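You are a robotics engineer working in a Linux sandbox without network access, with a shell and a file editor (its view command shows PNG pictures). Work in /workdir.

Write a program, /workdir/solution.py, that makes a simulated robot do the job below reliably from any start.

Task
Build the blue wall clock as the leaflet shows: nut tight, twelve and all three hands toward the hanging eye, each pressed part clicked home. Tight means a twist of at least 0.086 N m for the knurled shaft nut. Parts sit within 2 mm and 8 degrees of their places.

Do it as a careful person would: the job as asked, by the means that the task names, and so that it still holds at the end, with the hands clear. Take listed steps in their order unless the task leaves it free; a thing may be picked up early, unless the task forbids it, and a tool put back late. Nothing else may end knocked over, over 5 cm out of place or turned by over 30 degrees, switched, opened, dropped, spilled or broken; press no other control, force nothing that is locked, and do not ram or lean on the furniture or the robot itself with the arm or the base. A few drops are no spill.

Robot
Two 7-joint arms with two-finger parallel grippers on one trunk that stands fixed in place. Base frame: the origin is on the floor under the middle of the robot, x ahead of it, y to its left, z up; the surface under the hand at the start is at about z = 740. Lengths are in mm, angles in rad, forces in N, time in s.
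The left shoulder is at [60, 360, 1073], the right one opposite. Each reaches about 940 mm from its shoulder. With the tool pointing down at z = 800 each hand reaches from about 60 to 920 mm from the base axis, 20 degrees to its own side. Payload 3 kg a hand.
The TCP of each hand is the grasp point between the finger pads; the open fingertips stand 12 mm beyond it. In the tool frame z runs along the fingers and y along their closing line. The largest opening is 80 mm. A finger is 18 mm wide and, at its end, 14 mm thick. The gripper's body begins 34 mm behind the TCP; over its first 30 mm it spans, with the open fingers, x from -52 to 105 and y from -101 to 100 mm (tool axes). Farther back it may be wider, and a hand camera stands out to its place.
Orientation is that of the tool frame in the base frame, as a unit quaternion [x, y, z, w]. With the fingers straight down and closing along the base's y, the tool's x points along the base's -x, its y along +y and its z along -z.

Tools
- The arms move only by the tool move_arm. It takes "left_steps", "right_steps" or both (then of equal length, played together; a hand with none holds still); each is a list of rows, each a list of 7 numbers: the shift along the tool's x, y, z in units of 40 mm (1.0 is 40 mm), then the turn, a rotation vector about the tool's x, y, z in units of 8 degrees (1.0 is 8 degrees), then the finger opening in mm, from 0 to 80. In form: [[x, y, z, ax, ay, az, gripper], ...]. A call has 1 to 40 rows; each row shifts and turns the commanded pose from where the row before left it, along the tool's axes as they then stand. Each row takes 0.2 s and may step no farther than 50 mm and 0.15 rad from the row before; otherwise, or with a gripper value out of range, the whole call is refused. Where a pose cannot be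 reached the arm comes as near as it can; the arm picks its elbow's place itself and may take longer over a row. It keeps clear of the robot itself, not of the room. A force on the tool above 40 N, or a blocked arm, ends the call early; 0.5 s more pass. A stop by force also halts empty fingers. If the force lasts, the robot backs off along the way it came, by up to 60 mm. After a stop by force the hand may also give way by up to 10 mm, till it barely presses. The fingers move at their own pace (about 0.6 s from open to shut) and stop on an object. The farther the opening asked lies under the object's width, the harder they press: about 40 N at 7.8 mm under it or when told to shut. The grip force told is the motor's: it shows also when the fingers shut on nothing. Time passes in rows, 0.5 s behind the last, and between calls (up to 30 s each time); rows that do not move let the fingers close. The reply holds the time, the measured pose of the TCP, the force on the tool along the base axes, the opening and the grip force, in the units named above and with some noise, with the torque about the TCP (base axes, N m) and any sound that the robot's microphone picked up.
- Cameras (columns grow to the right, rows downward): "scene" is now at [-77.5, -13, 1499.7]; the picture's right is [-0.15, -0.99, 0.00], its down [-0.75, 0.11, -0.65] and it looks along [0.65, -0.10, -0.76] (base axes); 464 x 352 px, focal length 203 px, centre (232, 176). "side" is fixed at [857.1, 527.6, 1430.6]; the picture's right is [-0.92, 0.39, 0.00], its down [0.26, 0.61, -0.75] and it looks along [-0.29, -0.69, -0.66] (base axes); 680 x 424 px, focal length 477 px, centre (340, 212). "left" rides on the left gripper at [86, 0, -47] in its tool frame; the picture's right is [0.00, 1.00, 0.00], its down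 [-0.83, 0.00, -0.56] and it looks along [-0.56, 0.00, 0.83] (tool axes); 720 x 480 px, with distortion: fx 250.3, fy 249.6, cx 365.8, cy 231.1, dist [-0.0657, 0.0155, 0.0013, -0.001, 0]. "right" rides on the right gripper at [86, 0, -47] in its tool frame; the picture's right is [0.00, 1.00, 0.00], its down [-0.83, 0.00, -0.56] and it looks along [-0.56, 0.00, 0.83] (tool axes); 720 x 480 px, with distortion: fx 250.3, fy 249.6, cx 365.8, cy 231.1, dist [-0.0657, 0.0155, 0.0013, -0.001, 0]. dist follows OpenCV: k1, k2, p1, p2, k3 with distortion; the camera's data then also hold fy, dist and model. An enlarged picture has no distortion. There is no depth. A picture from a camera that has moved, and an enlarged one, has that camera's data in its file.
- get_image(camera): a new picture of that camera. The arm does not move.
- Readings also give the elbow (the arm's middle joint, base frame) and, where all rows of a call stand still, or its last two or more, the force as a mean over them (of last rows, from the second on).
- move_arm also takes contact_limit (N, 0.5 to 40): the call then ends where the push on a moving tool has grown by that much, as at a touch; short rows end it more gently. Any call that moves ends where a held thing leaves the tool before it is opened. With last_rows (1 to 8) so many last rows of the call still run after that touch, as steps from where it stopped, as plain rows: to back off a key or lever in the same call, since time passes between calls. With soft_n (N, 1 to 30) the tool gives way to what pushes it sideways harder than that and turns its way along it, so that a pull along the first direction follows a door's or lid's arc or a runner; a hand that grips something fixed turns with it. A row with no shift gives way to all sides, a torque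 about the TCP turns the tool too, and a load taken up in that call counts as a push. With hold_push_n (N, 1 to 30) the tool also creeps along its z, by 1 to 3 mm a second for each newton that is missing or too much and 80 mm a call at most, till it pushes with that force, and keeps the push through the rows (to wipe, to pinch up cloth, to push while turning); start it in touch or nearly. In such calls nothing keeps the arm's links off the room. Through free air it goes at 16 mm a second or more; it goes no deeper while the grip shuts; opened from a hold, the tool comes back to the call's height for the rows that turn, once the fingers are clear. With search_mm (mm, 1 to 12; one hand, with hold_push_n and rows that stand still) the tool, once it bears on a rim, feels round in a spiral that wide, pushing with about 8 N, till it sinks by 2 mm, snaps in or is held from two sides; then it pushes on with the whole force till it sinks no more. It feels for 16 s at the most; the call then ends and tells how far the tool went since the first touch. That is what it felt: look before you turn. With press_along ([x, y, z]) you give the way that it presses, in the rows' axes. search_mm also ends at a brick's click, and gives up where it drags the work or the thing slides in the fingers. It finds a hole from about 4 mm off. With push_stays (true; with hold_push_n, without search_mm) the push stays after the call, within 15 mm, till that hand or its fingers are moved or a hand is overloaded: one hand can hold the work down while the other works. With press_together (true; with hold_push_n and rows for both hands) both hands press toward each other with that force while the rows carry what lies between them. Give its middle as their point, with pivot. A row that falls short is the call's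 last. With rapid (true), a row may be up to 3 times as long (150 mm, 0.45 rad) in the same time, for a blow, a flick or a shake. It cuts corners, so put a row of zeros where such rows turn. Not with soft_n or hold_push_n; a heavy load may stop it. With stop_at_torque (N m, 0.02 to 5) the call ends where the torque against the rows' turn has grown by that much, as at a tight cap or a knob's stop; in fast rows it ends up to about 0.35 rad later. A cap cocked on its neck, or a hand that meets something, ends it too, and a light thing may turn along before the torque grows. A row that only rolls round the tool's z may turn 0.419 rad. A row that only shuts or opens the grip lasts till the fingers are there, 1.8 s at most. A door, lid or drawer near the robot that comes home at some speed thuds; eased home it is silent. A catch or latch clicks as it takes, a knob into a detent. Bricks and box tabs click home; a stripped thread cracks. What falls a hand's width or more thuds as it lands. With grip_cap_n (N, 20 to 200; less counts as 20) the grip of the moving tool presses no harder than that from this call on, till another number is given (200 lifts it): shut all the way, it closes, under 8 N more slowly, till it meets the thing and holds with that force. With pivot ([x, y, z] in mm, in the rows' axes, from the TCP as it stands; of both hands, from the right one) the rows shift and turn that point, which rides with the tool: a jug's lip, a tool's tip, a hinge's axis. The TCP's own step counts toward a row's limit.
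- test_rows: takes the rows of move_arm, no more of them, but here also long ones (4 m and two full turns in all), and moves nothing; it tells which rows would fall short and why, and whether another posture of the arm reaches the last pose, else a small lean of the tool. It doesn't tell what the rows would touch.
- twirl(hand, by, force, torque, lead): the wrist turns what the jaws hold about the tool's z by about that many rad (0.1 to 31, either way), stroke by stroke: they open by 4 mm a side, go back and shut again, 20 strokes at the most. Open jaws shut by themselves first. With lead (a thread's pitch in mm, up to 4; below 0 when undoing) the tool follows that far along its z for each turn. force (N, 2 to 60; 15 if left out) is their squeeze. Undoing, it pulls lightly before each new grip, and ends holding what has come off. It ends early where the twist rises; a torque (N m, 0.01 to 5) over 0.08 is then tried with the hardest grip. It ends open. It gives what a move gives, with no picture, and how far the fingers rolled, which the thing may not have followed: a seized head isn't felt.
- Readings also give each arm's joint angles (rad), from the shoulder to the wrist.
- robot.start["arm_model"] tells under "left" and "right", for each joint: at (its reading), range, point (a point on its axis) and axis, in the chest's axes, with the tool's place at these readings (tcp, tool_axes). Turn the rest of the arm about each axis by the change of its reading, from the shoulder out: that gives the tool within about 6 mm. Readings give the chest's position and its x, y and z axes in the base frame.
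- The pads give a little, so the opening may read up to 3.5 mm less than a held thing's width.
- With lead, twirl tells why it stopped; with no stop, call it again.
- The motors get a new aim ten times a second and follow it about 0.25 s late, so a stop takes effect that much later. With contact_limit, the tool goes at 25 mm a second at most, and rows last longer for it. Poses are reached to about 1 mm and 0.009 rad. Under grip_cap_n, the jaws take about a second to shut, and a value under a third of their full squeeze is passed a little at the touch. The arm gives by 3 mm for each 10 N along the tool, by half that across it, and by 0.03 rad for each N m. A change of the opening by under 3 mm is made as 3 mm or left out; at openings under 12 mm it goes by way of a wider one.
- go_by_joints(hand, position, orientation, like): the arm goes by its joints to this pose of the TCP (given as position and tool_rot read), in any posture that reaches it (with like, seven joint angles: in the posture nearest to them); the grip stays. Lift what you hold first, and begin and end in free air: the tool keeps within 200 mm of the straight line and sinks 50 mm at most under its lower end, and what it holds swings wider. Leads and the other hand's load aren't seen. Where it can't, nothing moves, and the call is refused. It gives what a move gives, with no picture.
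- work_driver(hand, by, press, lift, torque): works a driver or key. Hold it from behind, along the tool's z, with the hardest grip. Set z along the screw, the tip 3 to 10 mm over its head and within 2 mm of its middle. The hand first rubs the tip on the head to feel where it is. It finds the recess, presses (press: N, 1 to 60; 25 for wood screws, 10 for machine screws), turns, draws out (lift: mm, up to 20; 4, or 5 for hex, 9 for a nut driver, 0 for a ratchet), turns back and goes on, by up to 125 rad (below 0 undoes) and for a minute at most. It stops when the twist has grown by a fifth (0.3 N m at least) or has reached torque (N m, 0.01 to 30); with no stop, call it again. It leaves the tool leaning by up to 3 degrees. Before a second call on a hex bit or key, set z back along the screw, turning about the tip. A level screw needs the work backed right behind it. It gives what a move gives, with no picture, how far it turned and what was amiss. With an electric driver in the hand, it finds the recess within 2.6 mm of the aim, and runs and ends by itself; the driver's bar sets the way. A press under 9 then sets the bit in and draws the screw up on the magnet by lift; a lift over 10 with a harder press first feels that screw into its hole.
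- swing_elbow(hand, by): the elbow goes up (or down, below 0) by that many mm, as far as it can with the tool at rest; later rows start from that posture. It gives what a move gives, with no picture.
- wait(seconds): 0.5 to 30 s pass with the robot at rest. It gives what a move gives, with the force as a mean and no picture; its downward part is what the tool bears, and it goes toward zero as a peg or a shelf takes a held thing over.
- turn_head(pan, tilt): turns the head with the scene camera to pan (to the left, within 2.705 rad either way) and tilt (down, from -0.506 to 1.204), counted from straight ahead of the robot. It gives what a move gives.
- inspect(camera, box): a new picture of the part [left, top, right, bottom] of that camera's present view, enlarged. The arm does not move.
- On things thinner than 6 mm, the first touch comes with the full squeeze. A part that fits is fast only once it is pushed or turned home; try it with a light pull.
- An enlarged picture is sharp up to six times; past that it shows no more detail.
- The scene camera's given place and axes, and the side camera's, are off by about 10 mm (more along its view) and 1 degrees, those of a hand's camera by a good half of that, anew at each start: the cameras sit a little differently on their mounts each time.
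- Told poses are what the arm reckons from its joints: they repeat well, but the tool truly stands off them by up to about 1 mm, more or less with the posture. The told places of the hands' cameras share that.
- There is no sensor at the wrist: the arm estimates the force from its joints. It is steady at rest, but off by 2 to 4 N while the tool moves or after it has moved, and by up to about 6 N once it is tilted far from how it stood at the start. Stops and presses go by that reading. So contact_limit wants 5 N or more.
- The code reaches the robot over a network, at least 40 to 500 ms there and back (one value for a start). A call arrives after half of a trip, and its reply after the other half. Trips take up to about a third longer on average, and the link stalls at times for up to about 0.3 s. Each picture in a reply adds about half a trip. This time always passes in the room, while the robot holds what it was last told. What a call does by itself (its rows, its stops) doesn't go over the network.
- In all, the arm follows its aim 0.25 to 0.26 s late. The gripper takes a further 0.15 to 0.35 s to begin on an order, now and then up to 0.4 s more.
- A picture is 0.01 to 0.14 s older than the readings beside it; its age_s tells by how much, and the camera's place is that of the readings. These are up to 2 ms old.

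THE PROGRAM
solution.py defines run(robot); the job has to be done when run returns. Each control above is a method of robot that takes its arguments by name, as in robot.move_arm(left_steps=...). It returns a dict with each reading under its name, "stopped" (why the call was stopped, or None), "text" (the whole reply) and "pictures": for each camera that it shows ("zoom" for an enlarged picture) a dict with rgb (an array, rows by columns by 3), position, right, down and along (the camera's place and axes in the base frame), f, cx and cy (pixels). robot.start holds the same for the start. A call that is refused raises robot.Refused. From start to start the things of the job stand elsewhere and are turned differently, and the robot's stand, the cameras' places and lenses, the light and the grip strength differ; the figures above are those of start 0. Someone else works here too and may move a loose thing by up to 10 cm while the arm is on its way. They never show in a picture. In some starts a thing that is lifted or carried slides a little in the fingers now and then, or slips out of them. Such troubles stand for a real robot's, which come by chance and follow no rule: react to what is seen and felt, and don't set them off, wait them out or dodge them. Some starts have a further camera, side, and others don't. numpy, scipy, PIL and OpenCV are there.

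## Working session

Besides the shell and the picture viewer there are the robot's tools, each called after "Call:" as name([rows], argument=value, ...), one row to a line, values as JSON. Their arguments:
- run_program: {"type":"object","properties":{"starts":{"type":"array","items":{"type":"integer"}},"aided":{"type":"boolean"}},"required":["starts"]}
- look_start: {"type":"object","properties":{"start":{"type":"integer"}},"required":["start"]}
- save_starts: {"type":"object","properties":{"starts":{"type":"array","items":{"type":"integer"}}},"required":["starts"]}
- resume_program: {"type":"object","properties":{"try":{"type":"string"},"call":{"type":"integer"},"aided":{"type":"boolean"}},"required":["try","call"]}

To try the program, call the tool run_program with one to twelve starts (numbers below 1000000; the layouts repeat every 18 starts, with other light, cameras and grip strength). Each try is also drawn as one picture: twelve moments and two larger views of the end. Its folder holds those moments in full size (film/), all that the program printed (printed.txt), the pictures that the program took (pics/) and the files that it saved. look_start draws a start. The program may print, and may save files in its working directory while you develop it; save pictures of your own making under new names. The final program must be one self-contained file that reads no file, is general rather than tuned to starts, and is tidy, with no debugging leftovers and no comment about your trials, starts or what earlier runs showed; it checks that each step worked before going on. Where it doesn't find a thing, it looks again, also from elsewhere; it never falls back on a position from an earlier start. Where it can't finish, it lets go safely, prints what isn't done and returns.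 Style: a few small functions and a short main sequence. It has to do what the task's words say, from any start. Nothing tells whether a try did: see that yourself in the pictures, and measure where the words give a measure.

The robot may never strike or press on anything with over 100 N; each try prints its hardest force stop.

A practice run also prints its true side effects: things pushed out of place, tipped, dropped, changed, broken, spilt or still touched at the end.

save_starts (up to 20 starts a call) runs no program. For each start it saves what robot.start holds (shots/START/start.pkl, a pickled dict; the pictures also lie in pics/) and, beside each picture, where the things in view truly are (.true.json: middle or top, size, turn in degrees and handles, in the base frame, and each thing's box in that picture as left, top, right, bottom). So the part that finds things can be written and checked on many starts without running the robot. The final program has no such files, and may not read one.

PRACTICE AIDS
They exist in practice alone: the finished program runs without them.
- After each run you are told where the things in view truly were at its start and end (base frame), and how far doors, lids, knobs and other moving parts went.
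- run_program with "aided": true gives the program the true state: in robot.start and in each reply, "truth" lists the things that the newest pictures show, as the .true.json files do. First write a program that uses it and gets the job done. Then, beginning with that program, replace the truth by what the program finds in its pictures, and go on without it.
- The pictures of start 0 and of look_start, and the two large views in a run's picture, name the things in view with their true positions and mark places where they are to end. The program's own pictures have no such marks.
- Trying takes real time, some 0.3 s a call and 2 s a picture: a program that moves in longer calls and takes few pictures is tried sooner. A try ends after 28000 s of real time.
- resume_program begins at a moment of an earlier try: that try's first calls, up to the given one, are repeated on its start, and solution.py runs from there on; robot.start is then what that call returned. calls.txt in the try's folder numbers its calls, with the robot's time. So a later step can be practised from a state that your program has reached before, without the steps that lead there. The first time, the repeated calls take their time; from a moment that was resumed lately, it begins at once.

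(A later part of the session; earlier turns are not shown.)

Call:
run_program(starts=[300,301,302,303,304,305,306,307,308,309,310,311])

```text
start 300: the program ran to its end; ended at 809 s after 715 calls; force stops 1, the hardest at 43 N; side effects: none; picture: runs/025_start300/film.png
truly, at the start (base frame, mm): wooden clock case middle [607.0, 100.0, 751.0], turned -76.0 degrees; rubber shaft washer middle [418.0, 299.0, 760.0], turned -88.0 degrees; blue dial pan middle [610.0, 314.0, 760.0], turned -72.0 degrees; brass shaft washer middle [421.0, 244.0, 760.0], turned -88.0 degrees; quartz clock movement middle [412.0, 58.0, 759.0], turned -92.0 degrees; clock battery middle [374.0, 274.0, 756.0], turned 109.0 degrees; knurled shaft nut middle [423.0, 189.0, 762.0], turned -88.0 degrees; hour stud middle [392.0, -21.0, 761.0], turned -90.0 degrees; hour stud middle [392.0, -65.0, 761.0], turned -90.0 degrees; short clock hand middle [362.0, -118.0, 760.0], turned -90.0 degrees; long clock hand middle [371.0, -173.0, 760.0], turned -90.0 degrees; sweep hand middle [367.0, -228.0, 761.0], turned -90.0 degrees; glazed clock bezel middle [522.0, -114.0, 747.0], turned -94.0 degrees; dial rest middle [610.0, 314.0, 746.0], turned -72.0 degrees; washer board middle [419.0, 289.0, 750.0], turned -88.0 degrees; knurled diver bezel middle [615.0, 569.0, 763.0], turned -90.0 degrees
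truly, at the end (base frame, mm): wooden clock case middle [619.0, 105.0, 751.0], turned -78.0 degrees; rubber shaft washer middle [606.0, 102.0, 763.0], turned -105.0 degrees; blue dial pan middle [606.0, 102.0, 772.0], turned -78.0 degrees; brass shaft washer middle [605.0, 102.0, 766.0], turned -107.0 degrees; quartz clock movement middle [611.0, 103.0, 764.0], turned -78.0 degrees; clock battery middle [587.0, 98.0, 755.0], turned -78.0 degrees; knurled shaft nut middle [606.0, 102.0, 769.0], turned -122.0 degrees; hour stud middle [617.0, 52.0, 766.0], turned -122.0 degrees; hour stud middle [656.0, 113.0, 766.0], turned -18.0 degrees; hour stud middle [556.0, 91.0, 766.0], turned -33.0 degrees; hour stud middle [595.0, 152.0, 766.0], turned -110.0 degrees; short clock hand middle [620.0, 105.0, 775.0], turned -78.0 degrees; long clock hand middle [629.0, 107.0, 778.0], turned -78.0 degrees; sweep hand middle [625.0, 107.0, 782.0], turned -77.0 degrees; glazed clock bezel middle [606.0, 102.0, 782.0], turned -78.0 degrees; knurled pillar nut middle [535.0, -523.0, 827.0], turned -90.0 degrees
stud at 12: it has not clicked
stud at 9: the clock is not where it was
The clock is built.

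start 301: the program ran to its end; ended at 1029 s after 693 calls; force stops 0; side effects: none; picture: runs/025_start301/film.png
truly, at the start (base frame, mm): wooden clock case middle [749.0, 116.0, 751.0], turned -98.0 degrees; rubber shaft washer middle [556.0, 346.0, 760.0], turned -93.0 degrees; blue dial pan middle [750.0, 366.0, 760.0], turned -101.0 degrees; brass shaft washer middle [553.0, 291.0, 760.0], turned -93.0 degrees; quartz clock movement middle [584.0, 133.0, 759.0], turned -107.0 degrees; clock battery middle [601.0, 507.0, 747.0], turned -140.0 degrees; knurled shaft nut middle [551.0, 236.0, 762.0], turned -93.0 degrees; hour stud middle [596.0, 44.0, 761.0], turned -102.0 degrees; hour stud middle [553.0, 53.0, 761.0], turned -102.0 degrees; hour stud middle [587.0, 1.0, 761.0], turned -102.0 degrees; hour stud middle [544.0, 10.0, 761.0], turned -102.0 degrees; short clock hand middle [547.0, -45.0, 760.0], turned -102.0 degrees; long clock hand middle [544.0, -100.0, 760.0], turned -102.0 degrees; sweep hand middle [529.0, -153.0, 761.0], turned -102.0 degrees; glazed clock bezel middle [738.0, -78.0, 747.0], turned 75.0 degrees; washer board middle [555.0, 336.0, 750.0], turned -93.0 degrees
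truly, at the end (base frame, mm): wooden clock case middle [749.0, 119.0, 751.0], turned -95.0 degrees; rubber shaft washer middle [735.0, 120.0, 763.0], turned -112.0 degrees; blue dial pan middle [736.0, 120.0, 772.0], turned -96.0 degrees; brass shaft washer middle [735.0, 120.0, 766.0], turned -100.0 degrees; quartz clock movement middle [740.0, 120.0, 764.0], turned -95.0 degrees; clock battery middle [716.0, 122.0, 754.0], turned -95.0 degrees; knurled shaft nut middle [735.0, 120.0, 769.0], turned -129.0 degrees; hour stud middle [685.0, 125.0, 766.0], turned -78.0 degrees; hour stud middle [786.0, 115.0, 766.0], turned -82.0 degrees; hour stud middle [731.0, 70.0, 766.0], turned -169.0 degrees; hour stud middle [740.0, 171.0, 766.0], turned -168.0 degrees; short clock hand middle [750.0, 119.0, 775.0], turned -95.0 degrees; long clock hand middle [759.0, 118.0, 778.0], turned -96.0 degrees; sweep hand middle [755.0, 118.0, 782.0], turned -96.0 degrees; glazed clock bezel middle [736.0, 120.0, 782.0], turned 84.0 degrees; knurled pillar nut middle [685.0, -473.0, 827.0], turned -90.0 degrees
battery: it is not where it was
The clock is built.

start 302: the program ran to its end; ended at 966 s after 707 calls; force stops 1, the hardest at 43 N; side effects: none; picture: runs/025_start302/film.png
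truly, at the start (base frame, mm): wooden clock case middle [726.0, 146.0, 751.0], turned -80.0 degrees; rubber shaft washer middle [538.0, 376.0, 760.0], turned -83.0 degrees; blue dial pan middle [719.0, 362.0, 760.0], turned -82.0 degrees; brass shaft washer middle [545.0, 322.0, 760.0], turned -83.0 degrees; quartz clock movement middle [569.0, 159.0, 759.0], turned 147.0 degrees; clock battery middle [604.0, 460.0, 747.0], turned -176.0 degrees; knurled shaft nut middle [552.0, 267.0, 762.0], turned -83.0 degrees; hour stud middle [561.0, 25.0, 761.0], turned -95.0 degrees; hour stud middle [518.0, 28.0, 761.0], turned -95.0 degrees; hour stud middle [558.0, -19.0, 761.0], turned -95.0 degrees; short clock hand middle [524.0, -69.0, 760.0], turned -95.0 degrees; long clock hand middle [529.0, -125.0, 760.0], turned -95.0 degrees; sweep hand middle [521.0, -180.0, 761.0], turned -95.0 degrees; glazed clock bezel middle [763.0, -111.0, 747.0], turned 162.0 degrees; washer board middle [539.0, 366.0, 750.0], turned -83.0 degrees; damaged dark wheel middle [620.0, -370.0, 787.0], turned -90.0 degrees
truly, at the end (base frame, mm): wooden clock case middle [732.0, 148.0, 751.0], turned -76.0 degrees; rubber shaft washer middle [719.0, 144.0, 763.0], turned -98.0 degrees; blue dial pan middle [719.0, 144.0, 772.0], turned -76.0 degrees; brass shaft washer middle [719.0, 144.0, 766.0], turned -101.0 degrees; quartz clock movement middle [724.0, 146.0, 764.0], turned -76.0 degrees; clock battery middle [701.0, 140.0, 754.0], turned -76.0 degrees; knurled shaft nut middle [719.0, 144.0, 769.0], turned -118.0 degrees; hour stud middle [669.0, 132.0, 766.0], turned -49.0 degrees; hour stud middle [731.0, 95.0, 766.0], turned -140.0 degrees; hour stud middle [706.0, 194.0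, 766.0], turned -139.0 degrees; hour stud middle [768.0, 157.0, 766.0], turned -36.0 degrees; short clock hand middle [733.0, 148.0, 775.0], turned -76.0 degrees; long clock hand middle [742.0, 150.0, 778.0], turned -76.0 degrees; sweep hand middle [738.0, 150.0, 782.0], turned -75.0 degrees; glazed clock bezel middle [719.0, 144.0, 782.0], turned 103.0 degrees; knurled pillar nut middle [685.0, -473.0, 827.0], turned -90.0 degrees
stud at 6: it has not clicked
The clock is built.

start 303: the program ran to its end; ended at 938 s after 720 calls; force stops 0; side effects: none; picture: runs/025_start303/film.png
truly, at the start (base frame, mm): wooden clock case middle [639.0, -44.0, 751.0], turned -88.0 degrees; rubber shaft washer middle [458.0, 231.0, 760.0], turned -91.0 degrees; blue dial pan middle [605.0, 178.0, 760.0], turned -83.0 degrees; brass shaft washer middle [457.0, 176.0, 760.0], turned -91.0 degrees; quartz clock movement middle [430.0, -7.0, 759.0], turned -138.0 degrees; clock battery middle [559.0, 321.0, 747.0], turned 39.0 degrees; knurled shaft nut middle [456.0, 121.0, 762.0], turned -91.0 degrees; hour stud middle [469.0, -115.0, 761.0], turned -82.0 degrees; hour stud middle [426.0, -121.0, 761.0], turned -82.0 degrees; hour stud middle [475.0, -158.0, 761.0], turned -82.0 degrees; hour stud middle [432.0, -165.0, 761.0], turned -82.0 degrees; short clock hand middle [454.0, -215.0, 760.0], turned -82.0 degrees; long clock hand middle [470.0, -268.0, 760.0], turned -82.0 degrees; sweep hand middle [475.0, -323.0, 761.0], turned -82.0 degrees; glazed clock bezel middle [730.0, -269.0, 747.0], turned 84.0 degrees; dial rest middle [605.0, 178.0, 746.0], turned -83.0 degrees
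truly, at the end (base frame, mm): wooden clock case middle [630.0, -43.0, 751.0], turned -86.0 degrees; rubber shaft washer middle [617.0, -43.0, 763.0], turned -120.0 degrees; blue dial pan middle [617.0, -43.0, 772.0], turned -86.0 degrees; brass shaft washer middle [617.0, -44.0, 766.0], turned -104.0 degrees; quartz clock movement middle [622.0, -43.0, 764.0], turned -86.0 degrees; clock battery middle [598.0, -45.0, 754.0], turned -85.0 degrees; knurled shaft nut middle [617.0, -44.0, 769.0], turned -138.0 degrees; hour stud middle [614.0, 8.0, 766.0], turned -123.0 degrees; hour stud middle [620.0, -94.0, 766.0], turned -107.0 degrees; hour stud middle [566.0, -47.0, 766.0], turned -31.0 degrees; hour stud middle [668.0, -40.0, 766.0], turned -18.0 degrees; short clock hand middle [631.0, -43.0, 775.0], turned -87.0 degrees; long clock hand middle [640.0, -42.0, 778.0], turned -87.0 degrees; sweep hand middle [637.0, -42.0, 782.0], turned -87.0 degrees; glazed clock bezel middle [617.0, -43.0, 782.0], turned 94.0 degrees; knurled pillar nut middle [585.0, -573.0, 827.0], turned -90.0 degrees
stud at 12: it has not clicked
The clock is built.

start 304: the program ran to its end; ended at 782 s after 663 calls; force stops 2, the hardest at 45 N; side effects: none; picture: runs/025_start304/film.png
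truly, at the start (base frame, mm): wooden clock case middle [563.0, 166.0, 751.0], turned 93.0 degrees; rubber shaft washer middle [410.0, 324.0, 760.0], turned -90.0 degrees; blue dial pan middle [566.0, 345.0, 760.0], turned -97.0 degrees; brass shaft washer middle [410.0, 269.0, 760.0], turned -90.0 degrees; quartz clock movement middle [403.0, 84.0, 759.0], turned -87.0 degrees; clock battery middle [332.0, 238.0, 747.0], turned 108.0 degrees; knurled shaft nut middle [410.0, 214.0, 762.0], turned -90.0 degrees; hour stud middle [416.0, -2.0, 761.0], turned -94.0 degrees; hour stud middle [372.0, 1.0, 761.0], turned -94.0 degrees; hour stud middle [413.0, -46.0, 761.0], turned -94.0 degrees; hour stud middle [369.0, -43.0, 761.0], turned -94.0 degrees; short clock hand middle [380.0, -97.0, 760.0], turned -94.0 degrees; long clock hand middle [385.0, -153.0, 760.0], turned -94.0 degrees; sweep hand middle [378.0, -207.0, 761.0], turned -94.0 degrees; glazed clock bezel middle [600.0, -56.0, 747.0], turned 110.0 degrees; dial rest middle [566.0, 345.0, 746.0], turned -97.0 degrees
truly, at the end (base frame, mm): wooden clock case middle [563.0, 173.0, 751.0], turned 84.0 degrees; rubber shaft washer middle [577.0, 172.0, 763.0], turned -126.0 degrees; blue dial pan middle [577.0, 172.0, 772.0], turned 84.0 degrees; brass shaft washer middle [577.0, 172.0, 766.0], turned -126.0 degrees; quartz clock movement middle [572.0, 172.0, 764.0], turned 84.0 degrees; clock battery middle [596.0, 170.0, 754.0], turned 84.0 degrees; knurled shaft nut middle [577.0, 172.0, 769.0], turned -123.0 degrees; hour stud middle [582.0, 223.0, 766.0], turned -146.0 degrees; hour stud middle [627.0, 166.0, 766.0], turned -55.0 degrees; hour stud middle [526.0, 177.0, 766.0], turned -56.0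 degrees; hour stud middle [571.0, 121.0, 766.0], turned -129.0 degrees; short clock hand middle [562.0, 173.0, 775.0], turned 84.0 degrees; long clock hand middle [553.0, 174.0, 778.0], turned 86.0 degrees; sweep hand middle [557.0, 174.0, 782.0], turned 84.0 degrees; glazed clock bezel middle [577.0, 172.0, 782.0], turned 84.0 degrees; knurled pillar nut middle [535.0, -473.0, 827.0], turned -90.0 degrees
stud at 6: it has not clicked
The clock is built.

start 305: the program ran to its end; ended at 1646 s after 1080 calls; force stops 1, the hardest at 54 N; side effects: none; picture: runs/025_start305/film.png
truly, at the start (base frame, mm): wooden clock case middle [741.0, 108.0, 751.0], turned -89.0 degrees; rubber shaft washer middle [543.0, 352.0, 760.0], turned -98.0 degrees; blue dial pan middle [725.0, 303.0, 760.0], turned -99.0 degrees; brass shaft washer middle [535.0, 297.0, 760.0], turned -98.0 degrees; quartz clock movement middle [562.0, 145.0, 759.0], turned 38.0 degrees; clock battery middle [482.0, 390.0, 753.0], turned -10.0 degrees; knurled shaft nut middle [528.0, 243.0, 762.0], turned -98.0 degrees; hour stud middle [597.0, 52.0, 761.0], turned -87.0 degrees; hour stud middle [553.0, 49.0, 761.0], turned -87.0 degrees; hour stud middle [599.0, 8.0, 761.0], turned -87.0 degrees; hour stud middle [555.0, 5.0, 761.0], turned -87.0 degrees; short clock hand middle [573.0, -47.0, 760.0], turned -87.0 degrees; long clock hand middle [585.0, -101.0, 760.0], turned -87.0 degrees; sweep hand middle [584.0, -156.0, 761.0], turned -87.0 degrees; glazed clock bezel middle [758.0, -148.0, 747.0], turned -169.0 degrees; washer board middle [542.0, 342.0, 750.0], turned -98.0 degrees
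truly, at the end (base frame, mm): wooden clock case middle [743.0, 111.0, 751.0], turned -88.0 degrees; rubber shaft washer middle [730.0, 111.0, 763.0], turned -103.0 degrees; blue dial pan middle [730.0, 111.0, 772.0], turned -88.0 degrees; brass shaft washer middle [729.0, 111.0, 766.0], turned -100.0 degrees; quartz clock movement middle [734.0, 111.0, 764.0], turned -88.0 degrees; clock battery middle [711.0, 110.0, 754.0], turned -88.0 degrees; knurled shaft nut middle [729.0, 111.0, 769.0], turned -130.0 degrees; hour stud middle [728.0, 162.0, 766.0], turned -146.0 degrees; hour stud middle [781.0, 112.0, 766.0], turned -55.0 degrees; hour stud middle [731.0, 60.0, 766.0], turned -140.0 degrees; hour stud middle [679.0, 109.0, 766.0], turned -57.0 degrees; short clock hand middle [744.0, 111.0, 775.0], turned -89.0 degrees; long clock hand middle [753.0, 111.0, 778.0], turned -90.0 degrees; sweep hand middle [749.0, 112.0, 782.0], turned -85.0 degrees; glazed clock bezel middle [730.0, 111.0, 782.0], turned -88.0 degrees; knurled pillar nut middle [685.0, -473.0, 827.0], turned -90.0 degrees
stud at 3: it has not clicked
short hand: it has left the fingers
long hand: it has left the fingers
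sweep hand: it is not seen in its seat
sweep hand: it is not seen in its seat
sweep hand: it is not seen in its seat
sweep hand: it is not seen in its seat
sweep hand: it is not seen in its seat
sweep hand: it is not seen in its seat
sweep hand: it is not seen in its seat
sweep hand: it is not seen in its seat
The clock is built.

start 306: the program ran to its end; ended at 1111 s after 731 calls; force stops 0; side effects: none; picture: runs/025_start306/film.png
truly, at the start (base frame, mm): wooden clock case middle [750.0, -16.0, 751.0], turned -106.0 degrees; rubber shaft washer middle [560.0, 171.0, 760.0], turned -90.0 degrees; blue dial pan middle [715.0, 158.0, 760.0], turned -83.0 degrees; brass shaft washer middle [561.0, 116.0, 760.0], turned -90.0 degrees; quartz clock movement middle [579.0, -30.0, 759.0], turned 17.0 degrees; clock battery middle [458.0, 83.0, 747.0], turned -90.0 degrees; knurled shaft nut middle [561.0, 61.0, 762.0], turned -90.0 degrees; hour stud middle [554.0, -120.0, 761.0], turned -79.0 degrees; hour stud middle [510.0, -129.0, 761.0], turned -79.0 degrees; hour stud middle [562.0, -164.0, 761.0], turned -79.0 degrees; hour stud middle [519.0, -172.0, 761.0], turned -79.0 degrees; short clock hand middle [544.0, -221.0, 760.0], turned -79.0 degrees; long clock hand middle [563.0, -274.0, 760.0], turned -79.0 degrees; sweep hand middle [571.0, -328.0, 761.0], turned -79.0 degrees; glazed clock bezel middle [724.0, -310.0, 747.0], turned -89.0 degrees; hands board middle [554.0, -235.0, 750.0], turned -79.0 degrees
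truly, at the end (base frame, mm): wooden clock case middle [714.0, -39.0, 751.0], turned -104.0 degrees; rubber shaft washer middle [701.0, -36.0, 763.0], turned -103.0 degrees; blue dial pan middle [701.0, -35.0, 772.0], turned -104.0 degrees; brass shaft washer middle [702.0, -36.0, 766.0], turned -106.0 degrees; quartz clock movement middle [706.0, -36.0, 764.0], turned -104.0 degrees; clock battery middle [683.0, -31.0, 755.0], turned -103.0 degrees; knurled shaft nut middle [702.0, -35.0, 769.0], turned -134.0 degrees; hour stud middle [689.0, -85.0, 766.0], turned -30.0 degrees; hour stud middle [652.0, -23.0, 766.0], turned -122.0 degrees; hour stud middle [751.0, -47.0, 766.0], turned -108.0 degrees; hour stud middle [714.0, 14.0, 766.0], turned -23.0 degrees; short clock hand middle [716.0, -39.0, 775.0], turned -104.0 degrees; long clock hand middle [724.0, -41.0, 778.0], turned -104.0 degrees; sweep hand middle [721.0, -40.0, 782.0], turned -105.0 degrees; glazed clock bezel middle [701.0, -35.0, 782.0], turned -104.0 degrees; damaged dark wheel middle [620.0, -520.0, 787.0], turned -90.0 degrees
stud at 9: it has not clicked
The clock is built.

start 307: the program ran to its end; ended at 879 s after 648 calls; force stops 1, the hardest at 42 N; side effects: none; picture: runs/025_start307/film.png
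truly, at the start (base frame, mm): wooden clock case middle [644.0, 10.0, 751.0], turned -83.0 degrees; rubber shaft washer middle [464.0, 222.0, 760.0], turned -88.0 degrees; blue dial pan middle [636.0, 198.0, 760.0], turned -78.0 degrees; brass shaft washer middle [466.0, 167.0, 760.0], turned -88.0 degrees; quartz clock movement middle [478.0, 29.0, 759.0], turned -87.0 degrees; clock battery middle [416.0, 348.0, 754.0], turned 90.0 degrees; knurled shaft nut middle [468.0, 112.0, 762.0], turned -88.0 degrees; hour stud middle [498.0, -48.0, 761.0], turned -95.0 degrees; hour stud middle [454.0, -44.0, 761.0], turned -95.0 degrees; hour stud middle [494.0, -92.0, 761.0], turned -95.0 degrees; hour stud middle [450.0, -88.0, 761.0], turned -95.0 degrees; short clock hand middle [460.0, -142.0, 760.0], turned -95.0 degrees; long clock hand middle [464.0, -198.0, 760.0], turned -95.0 degrees; sweep hand middle [456.0, -252.0, 761.0], turned -95.0 degrees; glazed clock bezel middle [649.0, -227.0, 747.0], turned 120.0 degrees; washer board middle [464.0, 212.0, 750.0], turned -88.0 degrees
truly, at the end (base frame, mm): wooden clock case middle [639.0, 10.0, 751.0], turned -83.0 degrees; rubber shaft washer middle [626.0, 8.0, 763.0], turned -110.0 degrees; blue dial pan middle [626.0, 8.0, 772.0], turned -83.0 degrees; brass shaft washer middle [626.0, 8.0, 766.0], turned -98.0 degrees; quartz clock movement middle [630.0, 8.0, 764.0], turned -83.0 degrees; clock battery middle [607.0, 5.0, 754.0], turned -82.0 degrees; knurled shaft nut middle [625.0, 8.0, 769.0], turned -128.0 degrees; hour stud middle [619.0, 58.0, 766.0], turned -133.0 degrees; hour stud middle [632.0, -43.0, 766.0], turned -136.0 degrees; hour stud middle [575.0, 1.0, 766.0], turned -44.0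 degrees; hour stud middle [676.0, 14.0, 766.0], turned -43.0 degrees; short clock hand middle [640.0, 10.0, 775.0], turned -83.0 degrees; long clock hand middle [649.0, 11.0, 778.0], turned -83.0 degrees; sweep hand middle [645.0, 12.0, 782.0], turned -78.0 degrees; glazed clock bezel middle [626.0, 8.0, 782.0], turned -82.0 degrees; knurled pillar nut middle [585.0, -573.0, 827.0], turned -90.0 degrees
The clock is built.

start 308: the program ran to its end; ended at 1135 s after 742 calls; force stops 1, the hardest at 42 N; side effects: none; picture: runs/025_start308/film.png
truly, at the start (base frame, mm): wooden clock case middle [674.0, 213.0, 751.0], turned 85.0 degrees; rubber shaft washer middle [480.0, 388.0, 760.0], turned -97.0 degrees; blue dial pan middle [717.0, 404.0, 760.0], turned -78.0 degrees; brass shaft washer middle [473.0, 333.0, 760.0], turned -97.0 degrees; quartz clock movement middle [482.0, 185.0, 759.0], turned 7.0 degrees; clock battery middle [567.0, 469.0, 747.0], turned 160.0 degrees; knurled shaft nut middle [466.0, 279.0, 762.0], turned -97.0 degrees; hour stud middle [507.0, 83.0, 761.0], turned -85.0 degrees; hour stud middle [463.0, 79.0, 761.0], turned -85.0 degrees; hour stud middle [511.0, 39.0, 761.0], turned -85.0 degrees; hour stud middle [467.0, 35.0, 761.0], turned -85.0 degrees; short clock hand middle [486.0, -16.0, 760.0], turned -85.0 degrees; long clock hand middle [499.0, -70.0, 760.0], turned -85.0 degrees; sweep hand middle [500.0, -126.0, 761.0], turned -85.0 degrees; glazed clock bezel middle [678.0, -28.0, 747.0], turned 81.0 degrees; hands board middle [494.0, -31.0, 750.0], turned -85.0 degrees
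truly, at the end (base frame, mm): wooden clock case middle [761.0, 283.0, 751.0], turned 120.0 degrees; rubber shaft washer middle [773.0, 290.0, 763.0], turned -82.0 degrees; blue dial pan middle [773.0, 290.0, 772.0], turned 120.0 degrees; brass shaft washer middle [773.0, 290.0, 766.0], turned -71.0 degrees; quartz clock movement middle [769.0, 287.0, 764.0], turned 120.0 degrees; clock battery middle [789.0, 299.0, 754.0], turned 120.0 degrees; knurled shaft nut middle [773.0, 290.0, 769.0], turned -100.0 degrees; hour stud middle [748.0, 334.0, 766.0], turned 66.0 degrees; hour stud middle [817.0, 316.0, 766.0], turned -26.0 degrees; hour stud middle [729.0, 264.0, 766.0], turned -25.0 degrees; hour stud middle [799.0, 246.0, 766.0], turned -96.0 degrees; short clock hand middle [761.0, 282.0, 775.0], turned 121.0 degrees; long clock hand middle [753.0, 278.0, 778.0], turned 120.0 degrees; sweep hand middle [756.0, 280.0, 782.0], turned 120.0 degrees; glazed clock bezel middle [773.0, 290.0, 782.0], turned 120.0 degrees; train bridge middle [635.0, -510.0, 818.0], turned -90.0 degrees
stud at 12: the clock is not where it was
stud at 12: it has not clicked
stud at 6: the clock is not where it was
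stud at 9: the clock is not where it was
The clock is built.

start 309: the program ran to its end; ended at 777 s after 692 calls; force stops 1, the hardest at 47 N; side effects: none; picture: runs/025_start309/film.png
truly, at the start (base frame, mm): wooden clock case middle [571.0, 8.0, 751.0], turned -94.0 degrees; rubber shaft washer middle [407.0, 195.0, 760.0], turned -90.0 degrees; blue dial pan middle [556.0, 197.0, 760.0], turned -81.0 degrees; brass shaft washer middle [407.0, 140.0, 760.0], turned -90.0 degrees; quartz clock movement middle [407.0, -16.0, 759.0], turned 170.0 degrees; clock battery middle [321.0, 297.0, 747.0], turned 7.0 degrees; knurled shaft nut middle [407.0, 85.0, 762.0], turned -90.0 degrees; hour stud middle [393.0, -142.0, 761.0], turned -78.0 degrees; hour stud middle [350.0, -151.0, 761.0], turned -78.0 degrees; hour stud middle [402.0, -185.0, 761.0], turned -78.0 degrees; hour stud middle [359.0, -194.0, 761.0], turned -78.0 degrees; short clock hand middle [384.0, -243.0, 760.0], turned -78.0 degrees; long clock hand middle [404.0, -295.0, 760.0], turned -78.0 degrees; sweep hand middle [412.0, -350.0, 761.0], turned -78.0 degrees; glazed clock bezel middle [568.0, -237.0, 747.0], turned -92.0 degrees; damaged dark wheel middle [470.0, -520.0, 787.0], turned -90.0 degrees
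truly, at the end (base frame, mm): wooden clock case middle [573.0, 8.0, 751.0], turned -94.0 degrees; rubber shaft washer middle [560.0, 9.0, 763.0], turned -94.0 degrees; blue dial pan middle [560.0, 9.0, 772.0], turned -94.0 degrees; brass shaft washer middle [560.0, 9.0, 766.0], turned -97.0 degrees; quartz clock movement middle [565.0, 9.0, 764.0], turned -94.0 degrees; clock battery middle [541.0, 10.0, 755.0], turned -94.0 degrees; knurled shaft nut middle [560.0, 9.0, 769.0], turned -107.0 degrees; hour stud middle [509.0, 12.0, 766.0], turned -21.0 degrees; hour stud middle [610.0, 6.0, 766.0], turned -17.0 degrees; hour stud middle [563.0, 60.0, 766.0], turned -110.0 degrees; hour stud middle [556.0, -42.0, 766.0], turned -111.0 degrees; short clock hand middle [574.0, 8.0, 775.0], turned -94.0 degrees; long clock hand middle [583.0, 7.0, 778.0], turned -94.0 degrees; sweep hand middle [580.0, 7.0, 782.0], turned -94.0 degrees; glazed clock bezel middle [560.0, 9.0, 782.0], turned -94.0 degrees; knurled pillar nut middle [535.0, -623.0, 827.0], turned -90.0 degrees
battery: it has left the fingers
stud at 3: it has not clicked
The clock is built.

start 310: the program ran to its end; ended at 839 s after 739 calls; force stops 1, the hardest at 44 N; side effects: none; picture: runs/025_start310/film.png
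truly, at the start (base frame, mm): wooden clock case middle [646.0, -2.0, 751.0], turned -87.0 degrees; rubber shaft washer middle [465.0, 188.0, 760.0], turned -92.0 degrees; blue dial pan middle [612.0, 159.0, 760.0], turned -101.0 degrees; brass shaft washer middle [463.0, 133.0, 760.0], turned -92.0 degrees; quartz clock movement middle [640.0, -161.0, 759.0], turned -174.0 degrees; clock battery middle [403.0, 152.0, 747.0], turned -97.0 degrees; knurled shaft nut middle [462.0, 78.0, 762.0], turned -92.0 degrees; hour stud middle [473.0, -64.0, 761.0], turned -89.0 degrees; hour stud middle [429.0, -65.0, 761.0], turned -89.0 degrees; hour stud middle [474.0, -108.0, 761.0], turned -89.0 degrees; hour stud middle [430.0, -109.0, 761.0], turned -89.0 degrees; short clock hand middle [446.0, -161.0, 760.0], turned -89.0 degrees; long clock hand middle [456.0, -216.0, 760.0], turned -89.0 degrees; sweep hand middle [453.0, -271.0, 761.0], turned -89.0 degrees; glazed clock bezel middle [716.0, -325.0, 747.0], turned 23.0 degrees; washer board middle [465.0, 178.0, 750.0], turned -92.0 degrees
truly, at the end (base frame, mm): wooden clock case middle [638.0, 6.0, 751.0], turned -92.0 degrees; rubber shaft washer middle [624.0, 7.0, 763.0], turned -111.0 degrees; blue dial pan middle [625.0, 6.0, 772.0], turned -92.0 degrees; brass shaft washer middle [625.0, 7.0, 766.0], turned -112.0 degrees; quartz clock movement middle [629.0, 6.0, 764.0], turned -92.0 degrees; clock battery middle [606.0, 7.0, 754.0], turned -94.0 degrees; knurled shaft nut middle [624.0, 7.0, 769.0], turned -137.0 degrees; hour stud middle [623.0, -45.0, 766.0], turned -31.0 degrees; hour stud middle [626.0, 57.0, 766.0], turned -37.0 degrees; hour stud middle [675.0, 5.0, 766.0], turned -121.0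 degrees; hour stud middle [574.0, 8.0, 766.0], turned -121.0 degrees; short clock hand middle [639.0, 6.0, 775.0], turned -93.0 degrees; long clock hand middle [648.0, 6.0, 778.0], turned -91.0 degrees; sweep hand middle [644.0, 6.0, 782.0], turned -92.0 degrees; glazed clock bezel middle [625.0, 6.0, 782.0], turned 87.0 degrees; damaged dark wheel middle [520.0, -520.0, 787.0], turned -90.0 degrees
rubber washer: it has left the fingers
rubber washer: it has left the fingers
stud at 3: it has not clicked
The clock is built.

start 311: the program ran to its end; ended at 777 s after 649 calls; force stops 0; side effects: none; picture: runs/025_start311/film.png
truly, at the start (base frame, mm): wooden clock case middle [729.0, 135.0, 751.0], turned -90.0 degrees; rubber shaft washer middle [548.0, 343.0, 760.0], turned -87.0 degrees; blue dial pan middle [725.0, 359.0, 760.0], turned -76.0 degrees; brass shaft washer middle [551.0, 288.0, 760.0], turned -87.0 degrees; quartz clock movement middle [585.0, 115.0, 759.0], turned -34.0 degrees; clock battery middle [588.0, 513.0, 747.0], turned 81.0 degrees; knurled shaft nut middle [553.0, 233.0, 762.0], turned -87.0 degrees; hour stud middle [540.0, 10.0, 761.0], turned -89.0 degrees; hour stud middle [496.0, 9.0, 761.0], turned -89.0 degrees; hour stud middle [542.0, -34.0, 761.0], turned -89.0 degrees; hour stud middle [498.0, -35.0, 761.0], turned -89.0 degrees; short clock hand middle [513.0, -87.0, 760.0], turned -89.0 degrees; long clock hand middle [524.0, -142.0, 760.0], turned -89.0 degrees; sweep hand middle [522.0, -197.0, 761.0], turned -89.0 degrees; glazed clock bezel middle [774.0, -80.0, 747.0], turned -174.0 degrees; hands board middle [521.0, -102.0, 750.0], turned -89.0 degrees
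truly, at the end (base frame, mm): wooden clock case middle [727.0, 137.0, 751.0], turned -90.0 degrees; rubber shaft washer middle [714.0, 137.0, 763.0], turned -103.0 degrees; blue dial pan middle [714.0, 137.0, 772.0], turned -90.0 degrees; brass shaft washer middle [714.0, 137.0, 766.0], turned -85.0 degrees; quartz clock movement middle [719.0, 137.0, 764.0], turned -90.0 degrees; clock battery middle [695.0, 137.0, 754.0], turned -90.0 degrees; knurled shaft nut middle [714.0, 137.0, 769.0], turned -98.0 degrees; hour stud middle [713.0, 86.0, 766.0], turned -150.0 degrees; hour stud middle [663.0, 137.0, 766.0], turned -42.0 degrees; hour stud middle [765.0, 137.0, 766.0], turned -44.0 degrees; hour stud middle [714.0, 188.0, 766.0], turned -134.0 degrees; short clock hand middle [728.0, 137.0, 775.0], turned -90.0 degrees; long clock hand middle [737.0, 137.0, 778.0], turned -90.0 degrees; sweep hand middle [734.0, 137.0, 782.0], turned -91.0 degrees; glazed clock bezel middle [714.0, 137.0, 782.0], turned 89.0 degrees; knurled pillar nut middle [685.0, -473.0, 827.0], turned -90.0 degrees
The clock is built.
```

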